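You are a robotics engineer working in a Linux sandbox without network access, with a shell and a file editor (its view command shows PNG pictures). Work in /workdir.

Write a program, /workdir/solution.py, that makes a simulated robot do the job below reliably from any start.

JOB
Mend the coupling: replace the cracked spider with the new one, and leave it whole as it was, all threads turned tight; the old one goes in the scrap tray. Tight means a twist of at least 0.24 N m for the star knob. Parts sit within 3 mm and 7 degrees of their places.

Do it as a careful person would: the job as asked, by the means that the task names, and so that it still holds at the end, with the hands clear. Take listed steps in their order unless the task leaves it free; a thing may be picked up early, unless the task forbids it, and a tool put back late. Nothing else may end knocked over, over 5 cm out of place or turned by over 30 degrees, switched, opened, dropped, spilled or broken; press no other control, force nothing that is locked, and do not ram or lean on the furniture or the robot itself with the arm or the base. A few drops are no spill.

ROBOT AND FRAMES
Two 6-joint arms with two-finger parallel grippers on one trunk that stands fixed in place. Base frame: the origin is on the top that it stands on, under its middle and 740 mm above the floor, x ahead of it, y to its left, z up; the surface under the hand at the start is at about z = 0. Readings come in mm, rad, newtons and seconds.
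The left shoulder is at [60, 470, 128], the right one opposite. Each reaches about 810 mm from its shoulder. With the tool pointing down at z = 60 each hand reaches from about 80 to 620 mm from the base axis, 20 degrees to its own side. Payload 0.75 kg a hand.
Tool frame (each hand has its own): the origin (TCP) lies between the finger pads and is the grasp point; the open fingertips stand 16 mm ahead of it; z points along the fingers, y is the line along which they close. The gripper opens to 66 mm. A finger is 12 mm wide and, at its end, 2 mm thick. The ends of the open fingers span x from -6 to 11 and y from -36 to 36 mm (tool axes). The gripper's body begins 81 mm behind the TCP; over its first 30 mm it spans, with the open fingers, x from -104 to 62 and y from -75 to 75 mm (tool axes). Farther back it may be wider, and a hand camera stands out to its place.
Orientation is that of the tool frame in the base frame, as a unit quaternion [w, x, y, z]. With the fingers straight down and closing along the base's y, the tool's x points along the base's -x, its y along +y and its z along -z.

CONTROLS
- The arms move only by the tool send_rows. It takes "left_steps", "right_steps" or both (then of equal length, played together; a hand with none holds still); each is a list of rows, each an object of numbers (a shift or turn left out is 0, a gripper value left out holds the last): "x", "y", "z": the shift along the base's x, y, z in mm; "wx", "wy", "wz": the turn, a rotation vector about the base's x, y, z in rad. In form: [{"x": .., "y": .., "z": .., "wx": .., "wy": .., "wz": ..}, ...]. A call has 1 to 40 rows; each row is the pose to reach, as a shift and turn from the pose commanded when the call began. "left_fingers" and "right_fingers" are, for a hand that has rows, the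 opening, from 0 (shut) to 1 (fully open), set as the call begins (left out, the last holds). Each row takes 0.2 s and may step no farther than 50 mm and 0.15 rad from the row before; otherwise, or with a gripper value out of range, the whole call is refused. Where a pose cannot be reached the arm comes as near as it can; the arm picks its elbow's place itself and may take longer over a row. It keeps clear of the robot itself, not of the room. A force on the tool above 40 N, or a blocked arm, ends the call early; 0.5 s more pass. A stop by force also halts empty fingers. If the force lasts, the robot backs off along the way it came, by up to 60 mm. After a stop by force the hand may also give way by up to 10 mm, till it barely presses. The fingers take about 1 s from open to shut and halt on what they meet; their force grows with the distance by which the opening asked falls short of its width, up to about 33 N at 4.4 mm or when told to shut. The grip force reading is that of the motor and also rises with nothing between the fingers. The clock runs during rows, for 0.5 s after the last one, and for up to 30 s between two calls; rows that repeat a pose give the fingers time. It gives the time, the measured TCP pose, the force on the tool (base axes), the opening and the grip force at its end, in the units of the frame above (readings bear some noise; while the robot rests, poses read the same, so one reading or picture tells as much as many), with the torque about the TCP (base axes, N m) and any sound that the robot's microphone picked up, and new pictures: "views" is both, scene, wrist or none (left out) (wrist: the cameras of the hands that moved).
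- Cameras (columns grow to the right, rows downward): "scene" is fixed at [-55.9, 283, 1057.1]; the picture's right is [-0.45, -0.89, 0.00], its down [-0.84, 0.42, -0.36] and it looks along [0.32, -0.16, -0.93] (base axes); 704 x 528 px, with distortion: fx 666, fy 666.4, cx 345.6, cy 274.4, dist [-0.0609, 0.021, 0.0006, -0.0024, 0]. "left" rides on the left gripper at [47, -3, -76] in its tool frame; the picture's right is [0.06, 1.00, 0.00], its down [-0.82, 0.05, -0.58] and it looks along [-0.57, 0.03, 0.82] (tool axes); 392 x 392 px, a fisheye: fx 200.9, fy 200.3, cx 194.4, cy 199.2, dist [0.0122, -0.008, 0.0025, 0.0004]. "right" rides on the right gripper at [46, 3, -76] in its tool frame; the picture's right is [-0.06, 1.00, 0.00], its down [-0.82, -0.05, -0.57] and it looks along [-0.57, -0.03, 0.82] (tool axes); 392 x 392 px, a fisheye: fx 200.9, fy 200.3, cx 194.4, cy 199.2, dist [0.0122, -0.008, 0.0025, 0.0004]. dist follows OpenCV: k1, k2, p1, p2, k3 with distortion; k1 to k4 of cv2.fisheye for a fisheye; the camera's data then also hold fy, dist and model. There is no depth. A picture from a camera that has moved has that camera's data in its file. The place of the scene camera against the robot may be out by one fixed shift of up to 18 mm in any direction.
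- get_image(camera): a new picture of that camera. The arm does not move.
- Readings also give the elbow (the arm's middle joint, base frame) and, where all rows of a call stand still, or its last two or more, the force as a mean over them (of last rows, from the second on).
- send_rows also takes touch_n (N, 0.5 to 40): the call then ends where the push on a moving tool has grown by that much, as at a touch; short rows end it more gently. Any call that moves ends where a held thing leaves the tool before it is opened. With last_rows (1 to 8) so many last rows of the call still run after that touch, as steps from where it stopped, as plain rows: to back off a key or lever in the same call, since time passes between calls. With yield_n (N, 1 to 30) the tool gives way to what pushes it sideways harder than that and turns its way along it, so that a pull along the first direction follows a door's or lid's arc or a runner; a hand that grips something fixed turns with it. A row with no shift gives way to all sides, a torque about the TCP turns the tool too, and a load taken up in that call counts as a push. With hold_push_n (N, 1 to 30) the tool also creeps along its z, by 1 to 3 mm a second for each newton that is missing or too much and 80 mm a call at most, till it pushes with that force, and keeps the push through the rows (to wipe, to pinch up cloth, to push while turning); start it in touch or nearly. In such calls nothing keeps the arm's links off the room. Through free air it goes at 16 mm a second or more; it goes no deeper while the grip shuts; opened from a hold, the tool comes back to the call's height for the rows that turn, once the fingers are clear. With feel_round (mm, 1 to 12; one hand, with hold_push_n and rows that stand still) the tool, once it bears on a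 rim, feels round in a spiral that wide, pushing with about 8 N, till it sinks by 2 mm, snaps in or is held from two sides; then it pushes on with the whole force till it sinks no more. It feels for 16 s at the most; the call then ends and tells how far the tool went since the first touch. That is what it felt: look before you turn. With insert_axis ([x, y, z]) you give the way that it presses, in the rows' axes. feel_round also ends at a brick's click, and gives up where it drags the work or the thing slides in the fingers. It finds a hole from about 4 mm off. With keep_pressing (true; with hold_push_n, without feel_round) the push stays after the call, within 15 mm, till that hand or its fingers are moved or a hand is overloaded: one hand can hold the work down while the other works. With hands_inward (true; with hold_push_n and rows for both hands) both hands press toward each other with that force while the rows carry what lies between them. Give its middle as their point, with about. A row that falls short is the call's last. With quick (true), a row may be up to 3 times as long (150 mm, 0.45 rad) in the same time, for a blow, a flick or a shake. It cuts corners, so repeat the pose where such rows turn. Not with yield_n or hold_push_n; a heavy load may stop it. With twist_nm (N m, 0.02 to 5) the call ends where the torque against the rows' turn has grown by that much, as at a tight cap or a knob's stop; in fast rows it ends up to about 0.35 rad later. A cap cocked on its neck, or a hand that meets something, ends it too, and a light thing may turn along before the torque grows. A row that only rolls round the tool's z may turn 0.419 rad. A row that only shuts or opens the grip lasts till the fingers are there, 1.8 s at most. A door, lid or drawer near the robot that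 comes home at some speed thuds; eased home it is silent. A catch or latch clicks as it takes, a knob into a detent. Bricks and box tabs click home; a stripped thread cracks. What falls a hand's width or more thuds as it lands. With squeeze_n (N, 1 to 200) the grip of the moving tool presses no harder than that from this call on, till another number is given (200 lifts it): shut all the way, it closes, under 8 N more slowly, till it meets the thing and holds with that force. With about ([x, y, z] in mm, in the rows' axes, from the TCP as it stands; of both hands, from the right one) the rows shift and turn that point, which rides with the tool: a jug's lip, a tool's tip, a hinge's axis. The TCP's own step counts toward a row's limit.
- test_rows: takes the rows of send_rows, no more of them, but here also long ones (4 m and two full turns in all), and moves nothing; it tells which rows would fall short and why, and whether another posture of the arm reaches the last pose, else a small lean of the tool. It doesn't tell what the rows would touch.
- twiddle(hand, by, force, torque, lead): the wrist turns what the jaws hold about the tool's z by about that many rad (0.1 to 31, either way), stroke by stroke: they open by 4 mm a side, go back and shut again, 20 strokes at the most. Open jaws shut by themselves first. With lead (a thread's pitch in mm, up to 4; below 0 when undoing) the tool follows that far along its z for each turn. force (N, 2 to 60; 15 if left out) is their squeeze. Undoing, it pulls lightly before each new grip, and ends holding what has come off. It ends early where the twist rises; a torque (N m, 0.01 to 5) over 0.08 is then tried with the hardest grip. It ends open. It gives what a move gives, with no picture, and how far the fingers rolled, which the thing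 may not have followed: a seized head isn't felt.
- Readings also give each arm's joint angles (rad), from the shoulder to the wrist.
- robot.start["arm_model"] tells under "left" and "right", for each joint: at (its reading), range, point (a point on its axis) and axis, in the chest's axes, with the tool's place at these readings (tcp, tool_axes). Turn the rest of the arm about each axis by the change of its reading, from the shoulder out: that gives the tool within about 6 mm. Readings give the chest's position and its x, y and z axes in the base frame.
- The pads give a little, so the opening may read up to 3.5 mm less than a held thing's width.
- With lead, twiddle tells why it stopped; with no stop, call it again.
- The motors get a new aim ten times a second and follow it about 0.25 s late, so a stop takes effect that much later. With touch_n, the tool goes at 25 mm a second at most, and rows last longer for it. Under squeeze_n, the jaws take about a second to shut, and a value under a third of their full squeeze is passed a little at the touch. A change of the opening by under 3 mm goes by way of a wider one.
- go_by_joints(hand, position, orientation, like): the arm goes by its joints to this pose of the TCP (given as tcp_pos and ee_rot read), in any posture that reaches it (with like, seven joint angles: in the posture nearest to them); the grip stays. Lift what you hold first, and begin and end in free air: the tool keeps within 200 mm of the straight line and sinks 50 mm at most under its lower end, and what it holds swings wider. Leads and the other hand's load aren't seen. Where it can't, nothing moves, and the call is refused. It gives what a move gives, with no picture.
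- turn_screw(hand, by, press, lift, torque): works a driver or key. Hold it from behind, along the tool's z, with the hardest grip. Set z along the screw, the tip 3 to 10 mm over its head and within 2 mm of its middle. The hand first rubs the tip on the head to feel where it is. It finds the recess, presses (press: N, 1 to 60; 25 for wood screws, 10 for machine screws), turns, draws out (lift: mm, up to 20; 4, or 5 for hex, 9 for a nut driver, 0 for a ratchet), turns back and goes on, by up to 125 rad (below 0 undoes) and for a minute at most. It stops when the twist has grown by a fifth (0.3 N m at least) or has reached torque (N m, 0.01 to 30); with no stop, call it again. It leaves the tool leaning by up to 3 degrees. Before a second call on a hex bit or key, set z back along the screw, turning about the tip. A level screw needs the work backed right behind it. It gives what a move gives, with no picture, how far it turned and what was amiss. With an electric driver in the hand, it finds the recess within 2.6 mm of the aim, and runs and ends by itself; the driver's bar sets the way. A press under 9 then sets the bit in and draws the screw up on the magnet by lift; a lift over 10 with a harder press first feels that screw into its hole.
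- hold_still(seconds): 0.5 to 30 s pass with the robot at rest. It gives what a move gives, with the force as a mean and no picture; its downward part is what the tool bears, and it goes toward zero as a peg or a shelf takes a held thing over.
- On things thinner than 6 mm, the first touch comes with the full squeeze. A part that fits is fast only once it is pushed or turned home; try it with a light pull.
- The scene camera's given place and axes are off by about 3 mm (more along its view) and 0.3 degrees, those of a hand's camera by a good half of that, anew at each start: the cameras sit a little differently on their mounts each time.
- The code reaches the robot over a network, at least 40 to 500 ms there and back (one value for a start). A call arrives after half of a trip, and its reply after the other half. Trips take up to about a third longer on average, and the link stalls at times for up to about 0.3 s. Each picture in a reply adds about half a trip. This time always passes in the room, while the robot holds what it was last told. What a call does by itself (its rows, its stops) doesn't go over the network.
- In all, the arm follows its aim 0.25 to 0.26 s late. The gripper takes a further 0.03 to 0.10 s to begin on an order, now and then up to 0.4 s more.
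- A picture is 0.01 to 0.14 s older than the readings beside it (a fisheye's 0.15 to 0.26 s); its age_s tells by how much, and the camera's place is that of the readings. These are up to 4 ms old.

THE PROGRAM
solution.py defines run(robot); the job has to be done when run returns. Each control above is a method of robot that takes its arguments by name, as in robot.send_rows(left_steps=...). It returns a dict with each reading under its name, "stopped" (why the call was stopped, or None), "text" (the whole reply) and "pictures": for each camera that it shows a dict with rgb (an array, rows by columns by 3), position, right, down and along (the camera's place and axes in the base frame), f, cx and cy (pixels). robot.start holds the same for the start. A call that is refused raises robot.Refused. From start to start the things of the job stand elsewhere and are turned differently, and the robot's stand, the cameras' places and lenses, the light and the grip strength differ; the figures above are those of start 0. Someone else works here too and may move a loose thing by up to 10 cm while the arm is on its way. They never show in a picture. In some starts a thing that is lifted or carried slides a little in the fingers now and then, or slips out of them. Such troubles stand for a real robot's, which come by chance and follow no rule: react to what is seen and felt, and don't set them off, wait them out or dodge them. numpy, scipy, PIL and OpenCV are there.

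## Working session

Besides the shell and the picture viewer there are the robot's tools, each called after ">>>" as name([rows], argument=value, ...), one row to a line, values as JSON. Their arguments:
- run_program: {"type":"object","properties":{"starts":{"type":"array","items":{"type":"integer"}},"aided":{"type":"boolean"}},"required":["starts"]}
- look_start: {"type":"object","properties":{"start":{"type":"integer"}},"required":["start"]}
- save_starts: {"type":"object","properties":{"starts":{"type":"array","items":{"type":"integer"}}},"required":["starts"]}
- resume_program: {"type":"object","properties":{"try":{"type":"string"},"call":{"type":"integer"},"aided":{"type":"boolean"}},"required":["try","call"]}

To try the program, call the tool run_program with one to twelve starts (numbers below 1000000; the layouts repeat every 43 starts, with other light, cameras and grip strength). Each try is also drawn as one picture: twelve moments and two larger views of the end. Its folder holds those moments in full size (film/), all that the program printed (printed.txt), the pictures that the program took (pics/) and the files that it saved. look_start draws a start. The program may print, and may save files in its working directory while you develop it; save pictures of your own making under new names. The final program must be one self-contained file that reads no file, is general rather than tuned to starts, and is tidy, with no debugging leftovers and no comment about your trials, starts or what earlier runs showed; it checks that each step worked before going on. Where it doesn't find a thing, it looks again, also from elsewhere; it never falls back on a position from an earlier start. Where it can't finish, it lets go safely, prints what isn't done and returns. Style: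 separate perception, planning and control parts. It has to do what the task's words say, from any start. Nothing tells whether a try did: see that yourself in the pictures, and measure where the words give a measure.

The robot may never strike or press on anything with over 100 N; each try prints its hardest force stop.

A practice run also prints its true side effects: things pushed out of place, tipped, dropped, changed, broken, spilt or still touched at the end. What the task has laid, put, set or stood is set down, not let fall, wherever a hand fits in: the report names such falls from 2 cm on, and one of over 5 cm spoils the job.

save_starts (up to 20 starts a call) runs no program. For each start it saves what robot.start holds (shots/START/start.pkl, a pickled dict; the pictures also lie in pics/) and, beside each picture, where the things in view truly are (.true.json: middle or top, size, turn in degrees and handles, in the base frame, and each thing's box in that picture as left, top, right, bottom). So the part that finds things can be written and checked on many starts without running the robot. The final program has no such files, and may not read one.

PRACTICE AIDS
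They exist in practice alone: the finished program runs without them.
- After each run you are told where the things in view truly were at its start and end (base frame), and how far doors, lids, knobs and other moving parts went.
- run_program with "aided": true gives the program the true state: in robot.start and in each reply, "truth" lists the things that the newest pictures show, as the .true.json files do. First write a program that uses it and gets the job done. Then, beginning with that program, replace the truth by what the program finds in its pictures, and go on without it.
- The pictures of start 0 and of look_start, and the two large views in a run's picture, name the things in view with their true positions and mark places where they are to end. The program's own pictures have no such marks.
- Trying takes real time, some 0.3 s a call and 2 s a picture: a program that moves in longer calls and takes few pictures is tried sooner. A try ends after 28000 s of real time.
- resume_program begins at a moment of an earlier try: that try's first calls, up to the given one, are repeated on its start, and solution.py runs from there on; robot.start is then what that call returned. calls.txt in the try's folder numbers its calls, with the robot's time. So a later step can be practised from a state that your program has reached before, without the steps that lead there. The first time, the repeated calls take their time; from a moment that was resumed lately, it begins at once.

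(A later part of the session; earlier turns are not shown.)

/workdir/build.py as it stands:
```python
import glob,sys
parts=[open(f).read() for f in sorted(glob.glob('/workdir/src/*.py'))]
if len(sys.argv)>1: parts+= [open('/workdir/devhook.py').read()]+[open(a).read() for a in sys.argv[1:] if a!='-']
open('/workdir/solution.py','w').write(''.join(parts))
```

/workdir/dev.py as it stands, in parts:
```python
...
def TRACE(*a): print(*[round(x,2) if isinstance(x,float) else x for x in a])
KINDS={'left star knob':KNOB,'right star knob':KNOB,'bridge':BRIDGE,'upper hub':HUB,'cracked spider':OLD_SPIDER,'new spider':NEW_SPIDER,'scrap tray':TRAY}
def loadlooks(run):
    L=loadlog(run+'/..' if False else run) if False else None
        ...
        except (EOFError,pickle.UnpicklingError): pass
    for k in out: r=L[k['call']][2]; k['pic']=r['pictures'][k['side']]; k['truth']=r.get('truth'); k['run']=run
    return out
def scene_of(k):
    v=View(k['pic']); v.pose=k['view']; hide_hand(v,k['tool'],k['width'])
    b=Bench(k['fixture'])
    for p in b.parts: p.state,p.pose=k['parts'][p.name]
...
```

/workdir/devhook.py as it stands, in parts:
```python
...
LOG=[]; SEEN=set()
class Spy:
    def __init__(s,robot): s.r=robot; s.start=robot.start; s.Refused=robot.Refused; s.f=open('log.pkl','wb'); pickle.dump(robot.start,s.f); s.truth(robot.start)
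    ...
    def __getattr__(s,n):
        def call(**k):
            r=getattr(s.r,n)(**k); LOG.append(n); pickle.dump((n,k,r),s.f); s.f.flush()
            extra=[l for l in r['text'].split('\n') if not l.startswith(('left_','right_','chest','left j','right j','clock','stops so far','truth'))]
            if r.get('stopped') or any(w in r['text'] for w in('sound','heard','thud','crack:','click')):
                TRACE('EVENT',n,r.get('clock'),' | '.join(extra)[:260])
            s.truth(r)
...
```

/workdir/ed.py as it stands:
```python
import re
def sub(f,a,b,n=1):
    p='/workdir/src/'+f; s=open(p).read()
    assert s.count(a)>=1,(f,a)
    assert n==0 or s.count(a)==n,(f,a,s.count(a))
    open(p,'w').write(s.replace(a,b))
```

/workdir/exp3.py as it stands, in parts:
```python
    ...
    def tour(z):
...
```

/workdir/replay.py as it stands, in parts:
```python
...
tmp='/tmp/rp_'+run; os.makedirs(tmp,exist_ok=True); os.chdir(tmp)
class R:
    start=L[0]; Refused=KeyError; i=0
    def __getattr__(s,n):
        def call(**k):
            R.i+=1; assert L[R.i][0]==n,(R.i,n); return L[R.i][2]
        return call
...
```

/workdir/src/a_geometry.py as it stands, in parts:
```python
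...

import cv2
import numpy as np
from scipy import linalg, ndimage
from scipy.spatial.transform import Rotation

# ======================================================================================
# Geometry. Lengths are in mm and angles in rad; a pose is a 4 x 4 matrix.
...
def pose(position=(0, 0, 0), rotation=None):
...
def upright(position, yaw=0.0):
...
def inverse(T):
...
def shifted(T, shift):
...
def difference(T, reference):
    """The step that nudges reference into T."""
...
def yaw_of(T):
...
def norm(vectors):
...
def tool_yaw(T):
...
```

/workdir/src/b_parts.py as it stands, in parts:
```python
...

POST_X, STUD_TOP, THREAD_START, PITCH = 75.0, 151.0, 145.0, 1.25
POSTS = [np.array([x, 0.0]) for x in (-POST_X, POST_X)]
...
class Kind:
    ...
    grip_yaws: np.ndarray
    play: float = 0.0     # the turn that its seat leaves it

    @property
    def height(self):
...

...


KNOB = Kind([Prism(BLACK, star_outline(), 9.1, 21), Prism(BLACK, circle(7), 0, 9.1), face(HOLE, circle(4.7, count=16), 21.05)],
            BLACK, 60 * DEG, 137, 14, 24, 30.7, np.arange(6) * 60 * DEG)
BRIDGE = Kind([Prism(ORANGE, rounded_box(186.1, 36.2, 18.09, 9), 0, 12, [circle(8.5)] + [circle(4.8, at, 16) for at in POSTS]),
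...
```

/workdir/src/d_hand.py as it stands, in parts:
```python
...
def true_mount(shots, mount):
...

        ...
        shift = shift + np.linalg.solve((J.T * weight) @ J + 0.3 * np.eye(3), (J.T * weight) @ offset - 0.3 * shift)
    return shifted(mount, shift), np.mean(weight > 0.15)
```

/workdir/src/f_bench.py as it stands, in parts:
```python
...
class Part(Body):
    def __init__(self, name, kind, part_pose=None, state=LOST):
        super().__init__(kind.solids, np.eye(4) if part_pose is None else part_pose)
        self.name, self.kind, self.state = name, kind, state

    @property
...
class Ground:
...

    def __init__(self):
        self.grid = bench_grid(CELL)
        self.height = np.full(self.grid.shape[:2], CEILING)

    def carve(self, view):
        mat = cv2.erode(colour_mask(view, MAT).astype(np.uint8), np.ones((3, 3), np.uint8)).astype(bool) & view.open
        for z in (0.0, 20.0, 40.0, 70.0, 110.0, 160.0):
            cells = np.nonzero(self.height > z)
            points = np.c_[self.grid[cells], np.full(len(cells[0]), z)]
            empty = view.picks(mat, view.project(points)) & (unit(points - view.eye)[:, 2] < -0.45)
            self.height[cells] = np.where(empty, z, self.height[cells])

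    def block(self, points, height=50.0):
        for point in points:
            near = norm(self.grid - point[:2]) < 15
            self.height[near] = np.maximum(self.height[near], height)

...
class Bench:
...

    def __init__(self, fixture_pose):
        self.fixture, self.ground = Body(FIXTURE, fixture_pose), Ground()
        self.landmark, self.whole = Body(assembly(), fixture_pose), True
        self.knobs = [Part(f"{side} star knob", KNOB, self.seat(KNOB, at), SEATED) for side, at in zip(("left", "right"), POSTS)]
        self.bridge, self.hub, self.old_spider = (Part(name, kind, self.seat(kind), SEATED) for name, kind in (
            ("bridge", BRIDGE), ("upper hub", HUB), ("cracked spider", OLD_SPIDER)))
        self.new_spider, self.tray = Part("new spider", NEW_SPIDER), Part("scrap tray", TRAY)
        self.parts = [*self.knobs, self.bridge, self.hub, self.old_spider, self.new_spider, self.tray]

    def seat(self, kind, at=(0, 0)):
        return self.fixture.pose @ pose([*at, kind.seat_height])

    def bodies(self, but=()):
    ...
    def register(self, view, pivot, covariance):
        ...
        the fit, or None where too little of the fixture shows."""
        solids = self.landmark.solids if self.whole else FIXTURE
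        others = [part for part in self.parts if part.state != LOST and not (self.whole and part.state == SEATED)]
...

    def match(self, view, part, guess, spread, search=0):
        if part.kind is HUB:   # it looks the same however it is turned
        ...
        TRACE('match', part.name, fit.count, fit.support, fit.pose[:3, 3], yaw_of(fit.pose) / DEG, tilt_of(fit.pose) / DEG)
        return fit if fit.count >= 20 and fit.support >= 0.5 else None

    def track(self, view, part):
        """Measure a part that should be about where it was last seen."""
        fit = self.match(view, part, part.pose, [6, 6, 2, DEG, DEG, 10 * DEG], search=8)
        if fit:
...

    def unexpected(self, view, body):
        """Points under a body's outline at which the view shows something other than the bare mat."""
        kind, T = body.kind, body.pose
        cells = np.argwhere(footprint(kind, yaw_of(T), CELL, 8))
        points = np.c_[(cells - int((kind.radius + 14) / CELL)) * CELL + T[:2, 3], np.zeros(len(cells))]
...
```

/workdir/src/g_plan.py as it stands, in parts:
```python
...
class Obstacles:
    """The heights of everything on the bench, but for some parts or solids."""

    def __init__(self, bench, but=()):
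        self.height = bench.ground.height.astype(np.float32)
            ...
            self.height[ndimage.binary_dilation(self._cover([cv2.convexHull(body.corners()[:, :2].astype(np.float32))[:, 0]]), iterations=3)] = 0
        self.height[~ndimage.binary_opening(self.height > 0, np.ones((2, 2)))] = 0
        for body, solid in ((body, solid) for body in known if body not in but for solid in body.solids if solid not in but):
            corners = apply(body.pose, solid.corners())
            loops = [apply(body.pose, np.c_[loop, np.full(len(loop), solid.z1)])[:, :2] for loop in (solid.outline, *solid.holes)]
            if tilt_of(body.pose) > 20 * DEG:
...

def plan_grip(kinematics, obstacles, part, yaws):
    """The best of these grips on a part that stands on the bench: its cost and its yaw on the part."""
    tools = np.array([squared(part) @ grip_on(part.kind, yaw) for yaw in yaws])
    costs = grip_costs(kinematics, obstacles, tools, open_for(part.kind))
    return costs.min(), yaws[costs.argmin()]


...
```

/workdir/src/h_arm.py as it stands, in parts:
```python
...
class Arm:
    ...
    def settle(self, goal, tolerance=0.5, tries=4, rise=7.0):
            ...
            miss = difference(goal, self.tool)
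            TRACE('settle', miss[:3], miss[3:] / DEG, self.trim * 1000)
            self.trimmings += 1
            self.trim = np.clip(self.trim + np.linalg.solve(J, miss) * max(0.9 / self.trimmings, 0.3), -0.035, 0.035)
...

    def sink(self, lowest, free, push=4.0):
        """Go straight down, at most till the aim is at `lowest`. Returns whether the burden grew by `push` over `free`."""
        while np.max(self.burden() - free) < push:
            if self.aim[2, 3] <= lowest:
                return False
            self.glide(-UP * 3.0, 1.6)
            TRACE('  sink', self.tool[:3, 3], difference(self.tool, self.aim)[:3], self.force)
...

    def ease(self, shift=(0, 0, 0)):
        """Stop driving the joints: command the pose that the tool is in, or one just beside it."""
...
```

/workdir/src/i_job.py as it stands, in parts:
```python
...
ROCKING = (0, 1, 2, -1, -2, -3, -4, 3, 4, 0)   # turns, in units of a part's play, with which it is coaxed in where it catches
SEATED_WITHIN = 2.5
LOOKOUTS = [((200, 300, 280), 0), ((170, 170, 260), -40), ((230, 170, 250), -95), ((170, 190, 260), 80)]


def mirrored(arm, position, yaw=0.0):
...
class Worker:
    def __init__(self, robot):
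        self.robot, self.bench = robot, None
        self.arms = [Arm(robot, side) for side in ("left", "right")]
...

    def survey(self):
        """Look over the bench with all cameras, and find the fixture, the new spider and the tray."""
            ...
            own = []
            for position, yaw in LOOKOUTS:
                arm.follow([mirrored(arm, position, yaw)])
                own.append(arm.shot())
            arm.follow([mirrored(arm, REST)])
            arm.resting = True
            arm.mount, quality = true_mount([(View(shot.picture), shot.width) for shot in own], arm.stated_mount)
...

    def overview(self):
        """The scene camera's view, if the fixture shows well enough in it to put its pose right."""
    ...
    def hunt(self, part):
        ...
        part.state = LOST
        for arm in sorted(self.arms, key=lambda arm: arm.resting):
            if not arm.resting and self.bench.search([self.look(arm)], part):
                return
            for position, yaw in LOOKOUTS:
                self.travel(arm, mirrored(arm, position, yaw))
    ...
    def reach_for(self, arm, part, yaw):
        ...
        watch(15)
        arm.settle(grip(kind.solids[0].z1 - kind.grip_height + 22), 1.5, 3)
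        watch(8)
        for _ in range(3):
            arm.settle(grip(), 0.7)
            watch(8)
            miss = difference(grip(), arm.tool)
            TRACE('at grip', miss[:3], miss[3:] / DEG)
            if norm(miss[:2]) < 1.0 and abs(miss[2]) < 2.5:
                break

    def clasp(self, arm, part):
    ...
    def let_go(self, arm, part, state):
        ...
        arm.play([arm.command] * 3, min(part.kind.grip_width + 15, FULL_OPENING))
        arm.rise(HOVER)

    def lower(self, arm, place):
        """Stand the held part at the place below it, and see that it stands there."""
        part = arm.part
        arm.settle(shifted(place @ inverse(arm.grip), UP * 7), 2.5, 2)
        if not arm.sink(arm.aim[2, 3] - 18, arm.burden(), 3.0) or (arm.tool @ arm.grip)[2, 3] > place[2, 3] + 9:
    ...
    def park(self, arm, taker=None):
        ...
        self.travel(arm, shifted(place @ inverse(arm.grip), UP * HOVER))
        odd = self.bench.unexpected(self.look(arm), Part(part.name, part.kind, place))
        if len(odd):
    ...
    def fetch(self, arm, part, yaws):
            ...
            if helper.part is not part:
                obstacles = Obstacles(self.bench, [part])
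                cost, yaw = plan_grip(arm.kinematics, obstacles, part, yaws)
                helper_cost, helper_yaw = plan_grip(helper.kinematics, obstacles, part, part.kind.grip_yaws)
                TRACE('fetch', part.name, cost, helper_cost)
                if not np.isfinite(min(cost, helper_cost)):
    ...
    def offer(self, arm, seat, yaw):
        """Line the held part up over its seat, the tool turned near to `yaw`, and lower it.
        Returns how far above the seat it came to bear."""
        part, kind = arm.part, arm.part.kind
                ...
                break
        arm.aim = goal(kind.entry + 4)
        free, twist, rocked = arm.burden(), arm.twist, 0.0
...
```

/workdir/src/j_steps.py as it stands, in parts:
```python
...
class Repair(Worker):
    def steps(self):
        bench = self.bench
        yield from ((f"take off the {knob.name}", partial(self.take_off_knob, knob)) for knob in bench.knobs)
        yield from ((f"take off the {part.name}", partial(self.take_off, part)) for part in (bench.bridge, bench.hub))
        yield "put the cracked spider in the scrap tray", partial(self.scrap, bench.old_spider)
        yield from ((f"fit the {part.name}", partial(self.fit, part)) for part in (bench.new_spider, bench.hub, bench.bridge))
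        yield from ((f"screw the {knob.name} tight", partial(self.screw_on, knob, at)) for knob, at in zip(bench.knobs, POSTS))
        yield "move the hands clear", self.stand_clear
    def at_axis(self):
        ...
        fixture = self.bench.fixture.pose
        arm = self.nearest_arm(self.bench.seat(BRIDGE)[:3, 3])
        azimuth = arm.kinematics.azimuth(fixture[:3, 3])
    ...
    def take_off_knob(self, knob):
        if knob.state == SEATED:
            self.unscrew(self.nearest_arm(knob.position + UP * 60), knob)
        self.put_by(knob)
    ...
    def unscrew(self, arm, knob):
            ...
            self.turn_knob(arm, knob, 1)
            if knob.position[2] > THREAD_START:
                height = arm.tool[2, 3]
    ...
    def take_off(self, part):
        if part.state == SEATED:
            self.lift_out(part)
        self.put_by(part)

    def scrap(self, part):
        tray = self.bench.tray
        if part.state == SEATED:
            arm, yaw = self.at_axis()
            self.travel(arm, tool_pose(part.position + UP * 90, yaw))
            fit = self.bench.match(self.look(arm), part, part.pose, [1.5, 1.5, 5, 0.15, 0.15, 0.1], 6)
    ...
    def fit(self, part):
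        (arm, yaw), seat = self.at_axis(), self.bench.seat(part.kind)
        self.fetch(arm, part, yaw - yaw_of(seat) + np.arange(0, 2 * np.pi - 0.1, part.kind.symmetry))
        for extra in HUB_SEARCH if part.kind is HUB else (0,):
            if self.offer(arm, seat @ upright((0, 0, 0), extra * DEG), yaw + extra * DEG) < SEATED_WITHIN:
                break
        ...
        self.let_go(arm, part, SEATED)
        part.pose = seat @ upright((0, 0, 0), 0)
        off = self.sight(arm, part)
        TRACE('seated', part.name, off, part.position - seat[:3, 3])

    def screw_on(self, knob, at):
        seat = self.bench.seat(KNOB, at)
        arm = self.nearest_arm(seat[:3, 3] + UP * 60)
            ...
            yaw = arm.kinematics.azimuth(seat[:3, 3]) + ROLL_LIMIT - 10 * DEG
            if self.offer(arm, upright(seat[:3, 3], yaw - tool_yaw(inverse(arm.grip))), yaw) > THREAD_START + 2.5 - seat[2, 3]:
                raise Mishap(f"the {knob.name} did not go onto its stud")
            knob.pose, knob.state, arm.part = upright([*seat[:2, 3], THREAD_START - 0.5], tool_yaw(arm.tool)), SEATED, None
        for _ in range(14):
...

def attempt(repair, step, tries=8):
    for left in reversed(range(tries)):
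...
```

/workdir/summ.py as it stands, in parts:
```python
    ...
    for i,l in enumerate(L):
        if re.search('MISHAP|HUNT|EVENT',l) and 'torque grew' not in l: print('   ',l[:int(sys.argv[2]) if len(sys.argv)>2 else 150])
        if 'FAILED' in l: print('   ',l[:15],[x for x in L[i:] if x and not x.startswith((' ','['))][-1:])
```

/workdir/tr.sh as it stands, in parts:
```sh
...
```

```bash
cd /workdir && python3 - <<'EOF'
from ed import sub
import re
# --- planning: tall unknown things may lean back
sub('g_plan.py','''    """The heights of everything on the bench, but for some parts or solids."""

    def __init__(self, bench, but=()):''','''    """The heights of everything on the bench, but for some parts or solids. Pictures do not show the free room
    over a thing's foot: `slope` is how steeply unknown things are taken to rise from there."""

    def __init__(self, bench, but=(), slope=np.inf):''')
sub('g_plan.py','''np.ones((2, 2)))] = 0
''','''np.ones((2, 2)))] = 0
        inward = np.maximum(ndimage.distance_transform_edt(self.height > 0), 1) * CELL
        self.height = np.minimum(self.height, 20 + slope * inward)
''')
sub('g_plan.py','''def plan_grip(kinematics, obstacles, part, yaws):
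    """The best of these grips on a part that stands on the bench: its cost and its yaw on the part."""
    tools = np.array([squared(part) @ grip_on(part.kind, yaw) for yaw in yaws])
    costs = grip_costs(kinematics, obstacles, tools, open_for(part.kind))
    return costs.min(), yaws[costs.argmin()]
''','''def plan_grip(bench, kinematics, part, yaws):
    """The best of these grips on a part that stands on the bench: its cost and its yaw on the part."""
    tools = np.array([squared(part) @ grip_on(part.kind, yaw) for yaw in yaws])
    costs = np.min([grip_costs(kinematics, Obstacles(bench, [part], slope), tools, open_for(part.kind)) + penalty
                    for slope, penalty in ((np.inf, 0), (2.0, 6))], 0)
    return costs.min(), yaws[costs.argmin()]
''')
sub('i_job.py','''                obstacles = Obstacles(self.bench, [part])
                cost, yaw = plan_grip(arm.kinematics, obstacles, part, yaws)
                helper_cost, helper_yaw = plan_grip(helper.kinematics, obstacles, part, part.kind.grip_yaws)
''','''                cost, yaw = plan_grip(self.bench, arm.kinematics, part, yaws)
                helper_cost, helper_yaw = plan_grip(self.bench, helper.kinematics, part, part.kind.grip_yaws)
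''')
# --- arm
sub('h_arm.py','''    def sink(self, lowest, free, push=4.0):''','''    def sink(self, lowest, free, push=4.0, step=3.0):''')
sub('h_arm.py','''            if self.aim[2, 3] <= lowest:
                return False
            self.glide(-UP * 3.0, 1.6)''','''            if self.aim[2, 3] < lowest + 0.1:
                return False
            self.glide(-UP * min(step, self.aim[2, 3] - lowest), step / 2 + 0.1)''')
sub('h_arm.py','''            TRACE('settle', miss[:3], miss[3:] / DEG, self.trim * 1000)
''','''            TRACE('settle', miss[:3], miss[3:] / DEG, self.trim * 1000, self.force)
            if miss[2] < -5 and self.force[2] > 15:
                raise Mishap(f"the {self.side} hand has come down on something")
''')
sub('h_arm.py','''    def ease(self, shift=(0, 0, 0)):''','''    def feel_round(self):
        """Search for the hole round the place at which the held part bears, and push the part into it."""
        self.play([self.command] * 3, may_stop=True, hold_push_n=6, feel_round=3)

    def ease(self, shift=(0, 0, 0)):''')
# --- reach_for / offer
sub('i_job.py','''        arm.settle(grip(kind.solids[0].z1 - kind.grip_height + 22), 1.5, 3)
        watch(8)
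        for _ in range(3):
            arm.settle(grip(), 0.7)
            watch(8)
            miss = difference(grip(), arm.tool)
            TRACE('at grip', miss[:3], miss[3:] / DEG)
            if norm(miss[:2]) < 1.0 and abs(miss[2]) < 2.5:
                break
''','''        clear = kind.solids[0].z1 - kind.grip_height + 22
        arm.settle(grip(clear), 0.9)
        watch(8)
        free, arm.aim = arm.burden(), grip(clear)
        if arm.sink(grip()[2, 3], free, 5.5, 7.0):
            raise Mishap(f"the fingers came down on something at the {part.name}")
        for _ in range(3):
            watch(8)
            miss = difference(grip(), arm.tool)
            TRACE('at grip', miss[:3], miss[3:] / DEG)
            if norm(miss[:2]) < 1.0 and abs(miss[2]) < 2.0:
                break
            arm.settle(grip(), 0.7)
''')
s=open('src/i_job.py').read()
i=s.index('        arm.aim = goal(kind.entry + 4)')
s=s[:i]+'''        free, arm.aim = arm.burden(), goal(kind.entry + 4)
        return self.work_in(arm, goal(-10)[2, 3], free, seat[2, 3] + kind.thread)

    def work_in(self, arm, lowest, free, home):
        """Lower the held part till its foot is at the height `home`. Where it catches, rock it, then feel round."""
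        def is_home():
            TRACE('offered', arm.part.name, (arm.tool @ arm.grip)[2, 3] - home, rocked / DEG, arm.twist - twist)
            return (arm.tool @ arm.grip)[2, 3] < home + SEATED_WITHIN

        twist, rocked = arm.twist, 0.0
        for angle in arm.part.kind.play * np.array(ROCKING) if arm.part.kind.play else [0.0]:
            if angle != rocked and (angle - rocked) * (arm.twist - twist) > -0.3 * abs(angle - rocked):
                arm.roll(angle - rocked, 0.03)
                rocked = angle
            arm.sink(lowest, free)
            if is_home():
                return True
        arm.feel_round()
        return is_home()
'''
s=s.replace('''and lower it.
        Returns how far above the seat it came to bear."""''','''and lower it.
        Returns whether it went in."""''')
open('src/i_job.py','w').write(s)
sub('b_parts.py','''    play: float = 0.0     # the turn that its seat leaves it
''','''    play: float = 0.0     # the turn that its seat leaves it
    thread: float = 0.0   # how far above its seat its thread takes
''')
sub('b_parts.py','30.7, np.arange(6) * 60 * DEG)','30.7, np.arange(6) * 60 * DEG, thread=7.5)')
sub('b_parts.py','POST_X, STUD_TOP, THREAD_START, PITCH = 75.0, 151.0, 145.0, 1.25','POST_X, STUD_TOP, PITCH = 75.0, 151.0, 1.25')
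sub('j_steps.py','if knob.position[2] > THREAD_START:','if knob.position[2] > KNOB.seat_height + KNOB.thread + 0.5:')
sub('j_steps.py','yaw + extra * DEG) < SEATED_WITHIN:','yaw + extra * DEG):')
sub('j_steps.py','''            if self.offer(arm, upright(seat[:3, 3], yaw - tool_yaw(inverse(arm.grip))), yaw) > THREAD_START + 2.5 - seat[2, 3]:''','''            if not self.offer(arm, upright(seat[:3, 3], yaw - tool_yaw(inverse(arm.grip))), yaw):''')
sub('j_steps.py','upright([*seat[:2, 3], THREAD_START - 0.5], tool_yaw(arm.tool))','upright(seat[:3, 3] + UP * KNOB.thread, tool_yaw(arm.tool))')
EOF
./tr.sh 014_start13 299 308 "register" 140; grep -h "settle" runs/014_start1*/trace.txt | awk '{gsub(/[\[\]]/," "); if($5<-5) n++; t++} END{print n,t}'
```

```text
[299]    TRUTH upper hub (244.0, 50.0, 128.0) -86.0 2 [89.0, 166.0]
[299]   sink [246.24  49.24 127.65] [-0.29 -0.24  0.34] [ 0.1 -2.2  5.1]
[300]    TRUTH upper hub (245.0, 50.0, 126.0) -86.0 2 [88.0, 164.0]
[300]   sink [246.46  49.15 126.02] [-0.07 -0.34  1.71] [-3.1  7.8  2.8]
[301]    TRUTH upper hub (245.0, 50.0, 126.0) -87.0 2 [88.0, 164.0]
[301]   sink [246.36  49.15 125.61] [-0.17 -0.33  4.29] [-0.6  1.7  7.5]
[301] offered upper hub 13.29 0.0 -0.16
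[302]    TRUTH upper hub (245.0, 50.0, 125.0) -86.0 2 [87.0, 164.0]
[302] offered upper hub 12.99 2.0 -0.32
[303]    TRUTH new spider (245.0, 50.0, 83.0) 32.0 0 [75.0, 91.0]
[303]    TRUTH upper hub (245.0, 51.0, 125.0) -86.0 2 [87.0, 163.0]
[303] offered upper hub 12.89 4.0 -0.62
[304]    TRUTH upper hub (245.0, 50.0, 121.0) -88.0 1 [84.0, 159.0]
[305]    TRUTH upper hub (245.0, 50.0, 119.0) -89.0 1 [81.0, 157.0]
[305]   sink [246.42  49.04 119.05] [-0.11 -0.44  0.73] [-0.4  0.   3.6]
[306]    TRUTH upper hub (245.0, 50.0, 116.0) -89.0 1 [78.0, 154.0]
[306]   sink [246.34  48.85 116.12] [-0.19 -0.64  0.8 ] [-1.3  0.9  3.4]
[307]    TRUTH upper hub (245.0, 50.0, 115.0) -89.0 1 [77.0, 152.0]
[307]   sink [246.65  49.05 114.6 ] [ 0.12 -0.43  2.28] [0.  0.7 5. ]
[308]    TRUTH upper hub (245.0, 49.0, 114.0) -88.0 1 [77.0, 151.0]
[308]   sink [246.38  48.65 114.1 ] [-0.15 -0.83  4.78] [ 1.1 -3.  13.5]
[308] offered upper hub 1.78 -2.0 -0.09
2 985
```

```bash
cd /workdir && python3 - <<'EOF'
from ed import sub
import re
s=open('src/i_job.py').read()
i=s.index('    def work_in(')
s=s[:i]+'''    def work_in(self, arm, lowest, free, home):
        """Lower the held part till its foot is at the height `home`. Where it catches, rock it, then feel round."""
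        def gap():
            TRACE('offered', arm.part.name, (arm.tool @ arm.grip)[2, 3] - home, rocked / DEG, arm.twist - twist)
            return (arm.tool @ arm.grip)[2, 3] - home

        twist, rocked, play = arm.twist, 0.0, arm.part.kind.play
        for angle in np.multiply(ROCKING, play) if play else [0.0]:
            if angle != rocked and np.sign(rocked - angle) * (arm.twist - twist) < 0.4:
                arm.roll(angle - rocked, 0.03)
                rocked = angle
            arm.sink(lowest, free)
            if gap() < 2.5:
                return True
        arm.feel_round()
        return gap() < 4.0
'''
s=s.replace('SEATED_WITHIN = 2.5\n','')
open('src/i_job.py','w').write(s)

# ---- bench exists from the start
sub('f_bench.py','''    def __init__(self, fixture_pose):
        self.fixture, self.ground = Body(FIXTURE, fixture_pose), Ground()
        self.landmark, self.whole = Body(assembly(), fixture_pose), True
        self.knobs = [Part(f"{side} star knob", KNOB, self.seat(KNOB, at), SEATED) for side, at in zip(("left", "right"), POSTS)]
        self.bridge, self.hub, self.old_spider = (Part(name, kind, self.seat(kind), SEATED) for name, kind in (
            ("bridge", BRIDGE), ("upper hub", HUB), ("cracked spider", OLD_SPIDER)))
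        self.new_spider, self.tray = Part("new spider", NEW_SPIDER), Part("scrap tray", TRAY)
        self.parts = [*self.knobs, self.bridge, self.hub, self.old_spider, self.new_spider, self.tray]

    def seat(self, kind, at=(0, 0)):
        return self.fixture.pose @ pose([*at, kind.seat_height])
''','''    def __init__(self):
        self.fixture, self.ground, self.whole = Body(FIXTURE), Ground(), True
        self.knobs = [Part(f"{side} star knob", KNOB, at) for side, at in zip(("left", "right"), POSTS)]
        self.bridge, self.hub = Part("bridge", BRIDGE), Part("upper hub", HUB)
        self.old_spider, self.new_spider = Part("cracked spider", OLD_SPIDER), Part("new spider", NEW_SPIDER)
        self.tray = Part("scrap tray", TRAY)
        self.parts = [*self.knobs, self.bridge, self.hub, self.old_spider, self.new_spider, self.tray]

    def set_frame(self, fixture_pose):
        self.fixture.pose = fixture_pose
        for part in (*self.knobs, self.bridge, self.hub, self.old_spider):
            part.pose, part.state = self.seat(part), SEATED

    def seat(self, part):
        return self.fixture.pose @ pose([*part.at, part.kind.seat_height])
''')
sub('f_bench.py','solids = self.landmark.solids if self.whole else FIXTURE','solids = assembly() if self.whole else FIXTURE')
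sub('f_bench.py','''    def __init__(self, name, kind, part_pose=None, state=LOST):
        super().__init__(kind.solids, np.eye(4) if part_pose is None else part_pose)
        self.name, self.kind, self.state = name, kind, state
''','''    def __init__(self, name, kind, at=(0, 0)):
        super().__init__(kind.solids)
        self.name, self.kind, self.at, self.state = name, kind, at, LOST
''')
sub('f_bench.py','''    def unexpected(self, view, body):
        """Points under a body's outline at which the view shows something other than the bare mat."""
        kind, T = body.kind, body.pose
''','''    def unexpected(self, view, kind, T):
        """Points under a part of this kind, at the pose T, at which the view shows something other than the bare mat."""
''')
sub('i_job.py','self.bench.unexpected(self.look(arm), Part(part.name, part.kind, place))','self.bench.unexpected(self.look(arm), part.kind, place)')
sub('f_bench.py','''    def match(self, view, part, guess, spread, search=0):''','''    def match(self, view, part, guess, spread, search=0, support=0.5):''')
sub('f_bench.py','fit.support >= 0.5 else None','fit.support >= support else None')
sub('f_bench.py','[6, 6, 2, DEG, DEG, 10 * DEG], search=8)','[6, 6, 2, DEG, DEG, 10 * DEG], search=8, support=0.38)')

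s=open('src/i_job.py').read()
i=s.index('    def survey(self):'); j=s.index('    def overview(self):')
s=s[:i]+'''    def tour(self, arm, lookouts):
        """Take a shot from each of these high places, and from them find the camera's true place on the hand."""
        shots = []
        arm.resync()
        for position, yaw in lookouts:
            arm.follow([mirrored(arm, position, yaw)])
            shots.append(arm.shot())
        arm.follow([mirrored(arm, REST)])
        arm.resting = True
        arm.mount = true_mount([(View(shot.picture), shot.width) for shot in shots], arm.stated_mount)
        TRACE('mount', (arm.mount - arm.stated_mount)[:3, 3])
        return [(arm, shot) for shot in shots]

    def survey(self):
        """Look over the bench with all cameras, and find the fixture, the new spider and the tray."""
        bench, shots = self.bench, []
        for arm in self.arms:
            arm.follow([mirrored(arm, REST)], FULL_OPENING)
        for lookouts in (LOOKOUTS, MORE_LOOKOUTS):
            shots += self.tour(self.arms[0], lookouts) + self.tour(self.arms[1], lookouts)
            fixture = sight_fixture([hand_view(arm, shot) for arm, shot in shots])
            if fixture is not None:
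                break
        else:
            raise Failure("the coupling was not found")
        bench.set_frame(fixture)
        for arm, shot in shots:
            self.learn(arm, shot)
        bench.set_frame(best_frame(fixture, [arm.calibration for arm in self.arms]))
        TRACE('F', bench.fixture.pose[:3, 3], yaw_of(bench.fixture.pose) / DEG)
        views = [hand_view(arm, shot) for arm, shot in shots] + self.overview()
        for view in views:
            bench.ground.carve(view)
        for part in (bench.new_spider, bench.tray):
            if not bench.search(views, part):
                self.hunt(part)
        bench.whole = False

'''+s[j:]
s=s.replace('self.robot, self.bench = robot, None','self.robot, self.bench = robot, Bench()')
s=s.replace('''((170, 190, 260), 80)]
''','''((170, 190, 260), 80)]
MORE_LOOKOUTS = [((300, 220, 250), -60), ((290, 200, 250), -150), ((280, 300, 270), 50), ((220, 250, 250), -170)]
''')
s=s.replace('''            for position, yaw in LOOKOUTS:
                self.travel(arm, mirrored(arm, position, yaw))
                if self.bench.search([self.look(arm)], part):
                    return
''','''        for lookouts, arm in itertools.product((LOOKOUTS, MORE_LOOKOUTS), sorted(self.arms, key=lambda arm: arm.resting)):
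            for position, yaw in lookouts:
                self.travel(arm, mirrored(arm, position, yaw))
                if self.bench.search([self.look(arm)], part):
                    return
            self.rest(arm)
            if self.bench.search(self.overview(), part):
                return
''').replace('''        for arm in sorted(self.arms, key=lambda arm: arm.resting):
            if not arm.resting and self.bench.search([self.look(arm)], part):
                return
''','''        if self.bench.search([self.look(arm) for arm in self.arms if not arm.resting], part):
            return
''')
open('src/i_job.py','w').write(s)
sub('d_hand.py','return shifted(mount, shift), np.mean(weight > 0.15)','return shifted(mount, shift)')

s=open('src/j_steps.py').read()
s=s.replace('''        bench = self.bench
        yield from ((f"take off the {knob.name}"''','''        bench = self.bench
        yield "find the parts", self.survey
        yield from ((f"take off the {knob.name}"''')
s=s.replace('partial(self.screw_on, knob, at)) for knob, at in zip(bench.knobs, POSTS))','partial(self.screw_on, knob)) for knob in bench.knobs)')
s=s.replace('self.bench.seat(BRIDGE)[:3, 3]','self.bench.seat(self.bench.bridge)[:3, 3]').replace('self.bench.seat(part.kind)','self.bench.seat(part)')
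s=s.replace('''    def screw_on(self, knob, at):
        seat = self.bench.seat(KNOB, at)''','''    def screw_on(self, knob):
        seat = self.bench.seat(knob)''')
s=s.replace('''        self.fetch(arm, part, yaw - yaw_of(seat) + np.arange(0, 2 * np.pi - 0.1, part.kind.symmetry))
''','''        if part.state == SEATED:
            self.lift_out(part)
        self.fetch(arm, part, yaw - yaw_of(seat) + np.arange(0, 2 * np.pi - 0.1, part.kind.symmetry))
''')
s=s.replace('''        part.pose = seat @ upright((0, 0, 0), 0)
        off = self.sight(arm, part)
        TRACE('seated', part.name, off, part.position - seat[:3, 3])
''','''        self.check_seat(arm, part, 3.0)

    def check_seat(self, arm, part, tolerance):
        """See that the part has stayed in its seat."""
        seat = part.pose = self.bench.seat(part)
        for _ in range(3):
            if self.bench.track(self.look(arm), part):
                TRACE('seated', part.name, part.position - seat[:3, 3])
                if norm(part.position - seat[:3, 3]) < tolerance:
                    return
            arm.roll(-np.sign(arm.kinematics.roll(arm.tool)) * 25 * DEG)
        part.state = LOST
        raise Mishap(f"the {part.name} does not sit rightly")
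''')
s=s.replace('''        arm.rise(HOVER)
        self.sight(arm, knob)
        TRACE('seated', knob.name, knob.position - seat[:3, 3])
''','''        arm.rise(HOVER)
        if knob.position[2] > seat[2, 3] + 4:
            self.unscrew(arm, knob)
            raise Mishap(f"the {knob.name} bound before it was down")
        self.check_seat(arm, knob, 5.0)
''')
s=s.replace('''        seat = part.pose = self.bench.seat(part)
        for _ in range(3):
''','''        seat = self.bench.seat(part)
        for _ in range(3):
            part.pose = upright(seat[:3, 3], yaw_of(part.pose if part.kind is KNOB else seat))
''')
i=s.index('def attempt(')
s=s[:i].rstrip('\n')+'''

    def give_up(self):
        """Set down whatever is held, and draw the hands away."""
        for arm in self.arms:
            with contextlib.suppress(Failure):
                attempt(self, lambda: arm.part and self.park(arm), 3)
        with contextlib.suppress(Failure):
            self.draw_back()
            attempt(self, self.stand_clear, 2)


def attempt(repair, step, tries=8):
    for left in reversed(range(tries)):
        try:
            return step()
        except Mishap as mishap:
            TRACE('MISHAP', mishap)
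            if not left:
                raise
            with contextlib.suppress(Mishap):
                repair.draw_back()


def run(robot):
    repair = Repair(robot)
    steps = list(repair.steps())
    for done, (name, step) in enumerate(steps):
        TRACE('STEP', name, repair.arms[0].reply['clock'], repair.arms[1].reply['clock'])
        try:
            attempt(repair, step)
        except Failure as failure:
            TRACE('FAILED', failure)
            repair.give_up()
            print(f"Stopped, as {failure}. Not done: {'; '.join(name for name, _ in steps[done:])}.")
            return
    print("The coupling is mended.")
'''
open('src/j_steps.py','w').write(s)
s=open('dev.py').read().replace("b=Bench(k['fixture'])","b=Bench(); b.set_frame(k['fixture']); b.whole=False"); open('dev.py','w').write(s)
EOF
sed -n '/def search/,/return best is not None/p' src/f_bench.py
```

```text
    def search(self, views, part):
        """Look for a loose part anywhere on the bench."""
        taken = [other for other in self.parts if other is not part and other.state in (SEATED, LOOSE) and other.kind is part.kind]
        best = None
        for view in views:
            for score, place in likely_places(view, part.kind):
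                if score > 0.45 and all(norm(place[:2, 3] - other.position[:2]) > 25 for other in taken):
                    fit = self.match(view, part, place, [8, 8, 3, DEG, DEG, 15 * DEG], search=6)
                    if fit and (best is None or score * fit.support * fit.count ** 0.3 > best[0]):
                        best = score * fit.support * fit.count ** 0.3, fit.pose
        if best:
            part.seen_at(best[1])
            part.state = LOOSE
        return best is not None
```

```bash
cd /workdir && python3 - <<'EOF'
from ed import sub
import re
sub('f_bench.py','''        """Look for a loose part anywhere on the bench."""
''','''        """Look for a part anywhere on the bench, and in its seat if it was lost there."""
        seat = self.seat(part)
        if part.kind is not TRAY and norm(part.position[:2] - seat[:2, 3]) < 30:
            for view, rise in itertools.product(views, (0, 0.5 * part.kind.entry, part.kind.entry)):
                fit = self.match(view, part, shifted(seat, UP * rise), [2, 2, 5, 0.1, 0.1, 0.2], search=6, support=0.6)
                if fit:
                    part.pose, part.state = fit.pose, SEATED
                    return True
''')
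s=open('src/j_steps.py').read()
s=s.replace('''        yield from ((f"take off the {knob.name}", partial(self.take_off_knob, knob)) for knob in bench.knobs)
        yield from ((f"take off the {part.name}", partial(self.take_off, part)) for part in (bench.bridge, bench.hub))
''','''        yield from ((f"take off the {part.name}", partial(self.take_off, part)) for part in (*bench.knobs, bench.bridge, bench.hub))
''')
s=re.sub(r'    def put_by\(self, part\):.*?self.hunt\(part\)\n\n','',s,flags=re.S,count=1)
s=re.sub(r'    def take_off_knob.*?self.put_by\(knob\)\n\n','',s,flags=re.S,count=1)
s=s.replace('''        if part.state == SEATED:
            self.lift_out(part)
        self.put_by(part)
''','''        while part.state != LOOSE:
            if part.state == LOST:
                self.hunt(part)
            elif part.state == HELD:
                self.park(self.holder(part))
            elif part.kind is KNOB:
                self.unscrew(self.nearest_arm(part.position + UP * 60), part)
            else:
                self.lift_out(part)
''')
s=s.replace('''        tray = self.bench.tray
        if part.state == SEATED:''','''        tray = self.bench.tray
        if part.state == LOST:
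            self.hunt(part)
        if part.state == SEATED:''')
s=s.replace('''        if part.state == SEATED:
            self.lift_out(part)
        self.fetch(arm, part, yaw''','''        self.fetch(arm, part, yaw''')
s=s.replace('''        if knob.state == SEATED:
            self.reach_for_knob(arm, knob, -1)''','''        if knob.state == LOST:
            self.hunt(knob)
        if knob.state == SEATED:
            self.reach_for_knob(arm, knob, -1)''')
open('src/j_steps.py','w').write(s)
s=open('devhook.py').read()
s=s.replace("""' | '.join(extra)[:260])""","""r.get('left_tcp_pos'),r.get('right_tcp_pos'),' | '.join(extra)[:260])""")
s=s.replace("pickle.dump((n,k,r),s.f)","pickle.dump((n,k,slim(r)),s.f)")
s=s.replace("class Spy:","""def slim(r):
    r=dict(r); r['pictures']={c:dict(p,rgb=cv2.imencode('.png',p['rgb'])[1]) for c,p in (r.get('pictures') or {}).items()}; r['text']=r['text'][:900]; return r
class Spy:""")
open('devhook.py','w').write(s)
s=open('dev.py').read()
s=s.replace("for k in out: r=L[k['call']][2]; k['pic']=r['pictures'][k['side']];","for k in out: r=L[k['call']][2]; k['pic']=fat(r)['pictures'][k['side']];")
s=s.replace("def loadlooks(run):","""def fat(r):
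    for p in r['pictures'].values():
        if p['rgb'].ndim<3: p['rgb']=cv2.imdecode(p['rgb'],1)
    return r
def loadlooks(run):""")
open('dev.py','w').write(s)
s=open('replay.py').read().replace("return L[R.i][2]","return fat(L[R.i][2])").replace("class R:","""import cv2
def fat(r):
    for p in r['pictures'].values():
        if p['rgb'].ndim<3: p['rgb']=cv2.imdecode(p['rgb'],1)
    return r
class R:""")
open('replay.py','w').write(s)
s=open('summ.py').read().replace("and 'torque grew' not in l","and 'torque grew' not in l and 'thread' not in l").replace("print('   ',l[:15],[x","print('   ',l[:100],[x")
open('summ.py','w').write(s)
EOF
python3 build.py - && python3 -m pyflakes solution.py; cp solution.py bak/sol016.py; sed -n '/def fit(self/,/def tighten/p' src/j_steps.py
```

```text
    def fit(self, part):
        (arm, yaw), seat = self.at_axis(), self.bench.seat(part)
        self.fetch(arm, part, yaw - yaw_of(seat) + np.arange(0, 2 * np.pi - 0.1, part.kind.symmetry))
        for extra in HUB_SEARCH if part.kind is HUB else (0,):
            if self.offer(arm, seat @ upright((0, 0, 0), extra * DEG), yaw + extra * DEG):
                break
            self.draw_back()
        else:
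            raise Mishap(f"the {part.name} did not go home")
        self.let_go(arm, part, SEATED)
        self.check_seat(arm, part, 3.0)

    def check_seat(self, arm, part, tolerance):
        """See that the part has stayed in its seat."""
        seat = self.bench.seat(part)
        for _ in range(3):
            part.pose = upright(seat[:3, 3], yaw_of(part.pose if part.kind is KNOB else seat))
            if self.bench.track(self.look(arm), part):
                TRACE('seated', part.name, part.position - seat[:3, 3])
                if norm(part.position - seat[:3, 3]) < tolerance:
                    return
            arm.roll(-np.sign(arm.kinematics.roll(arm.tool)) * 25 * DEG)
        part.state = LOST
        raise Mishap(f"the {part.name} does not sit rightly")

    def screw_on(self, knob):
        seat = self.bench.seat(knob)
        arm = self.nearest_arm(seat[:3, 3] + UP * 60)
        if knob.state == LOST:
            self.hunt(knob)
        if knob.state == SEATED:
            self.reach_for_knob(arm, knob, -1)
        else:
            self.fetch(arm, knob, KNOB.grip_yaws)
            yaw = arm.kinematics.azimuth(seat[:3, 3]) + ROLL_LIMIT - 10 * DEG
            if not self.offer(arm, upright(seat[:3, 3], yaw - tool_yaw(inverse(arm.grip))), yaw):
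                raise Mishap(f"the {knob.name} did not go onto its stud")
            knob.pose, knob.state, arm.part = upright(seat[:3, 3] + UP * KNOB.thread, tool_yaw(arm.tool)), SEATED, None
        for _ in range(14):
            near_end = knob.position[2] < seat[2, 3] + 2.0
            if self.turn_knob(arm, knob, -1, 0.25 if near_end else ROW_ROLL, twist_nm=SNUG, may_stop=True) and self.tighten(arm):
                break
            self.grip_anew(arm, knob, -1)
        else:
            raise Mishap(f"the {knob.name} does not get tight")
        arm.play([arm.command] * 3, KNOB.grip_width + 15)
        arm.rise(HOVER)
        if knob.position[2] > seat[2, 3] + 4:
            self.unscrew(arm, knob)
            raise Mishap(f"the {knob.name} bound before it was down")
        self.check_seat(arm, knob, 5.0)

    def tighten(self, arm):
python3.13: No module named pyflakes
```

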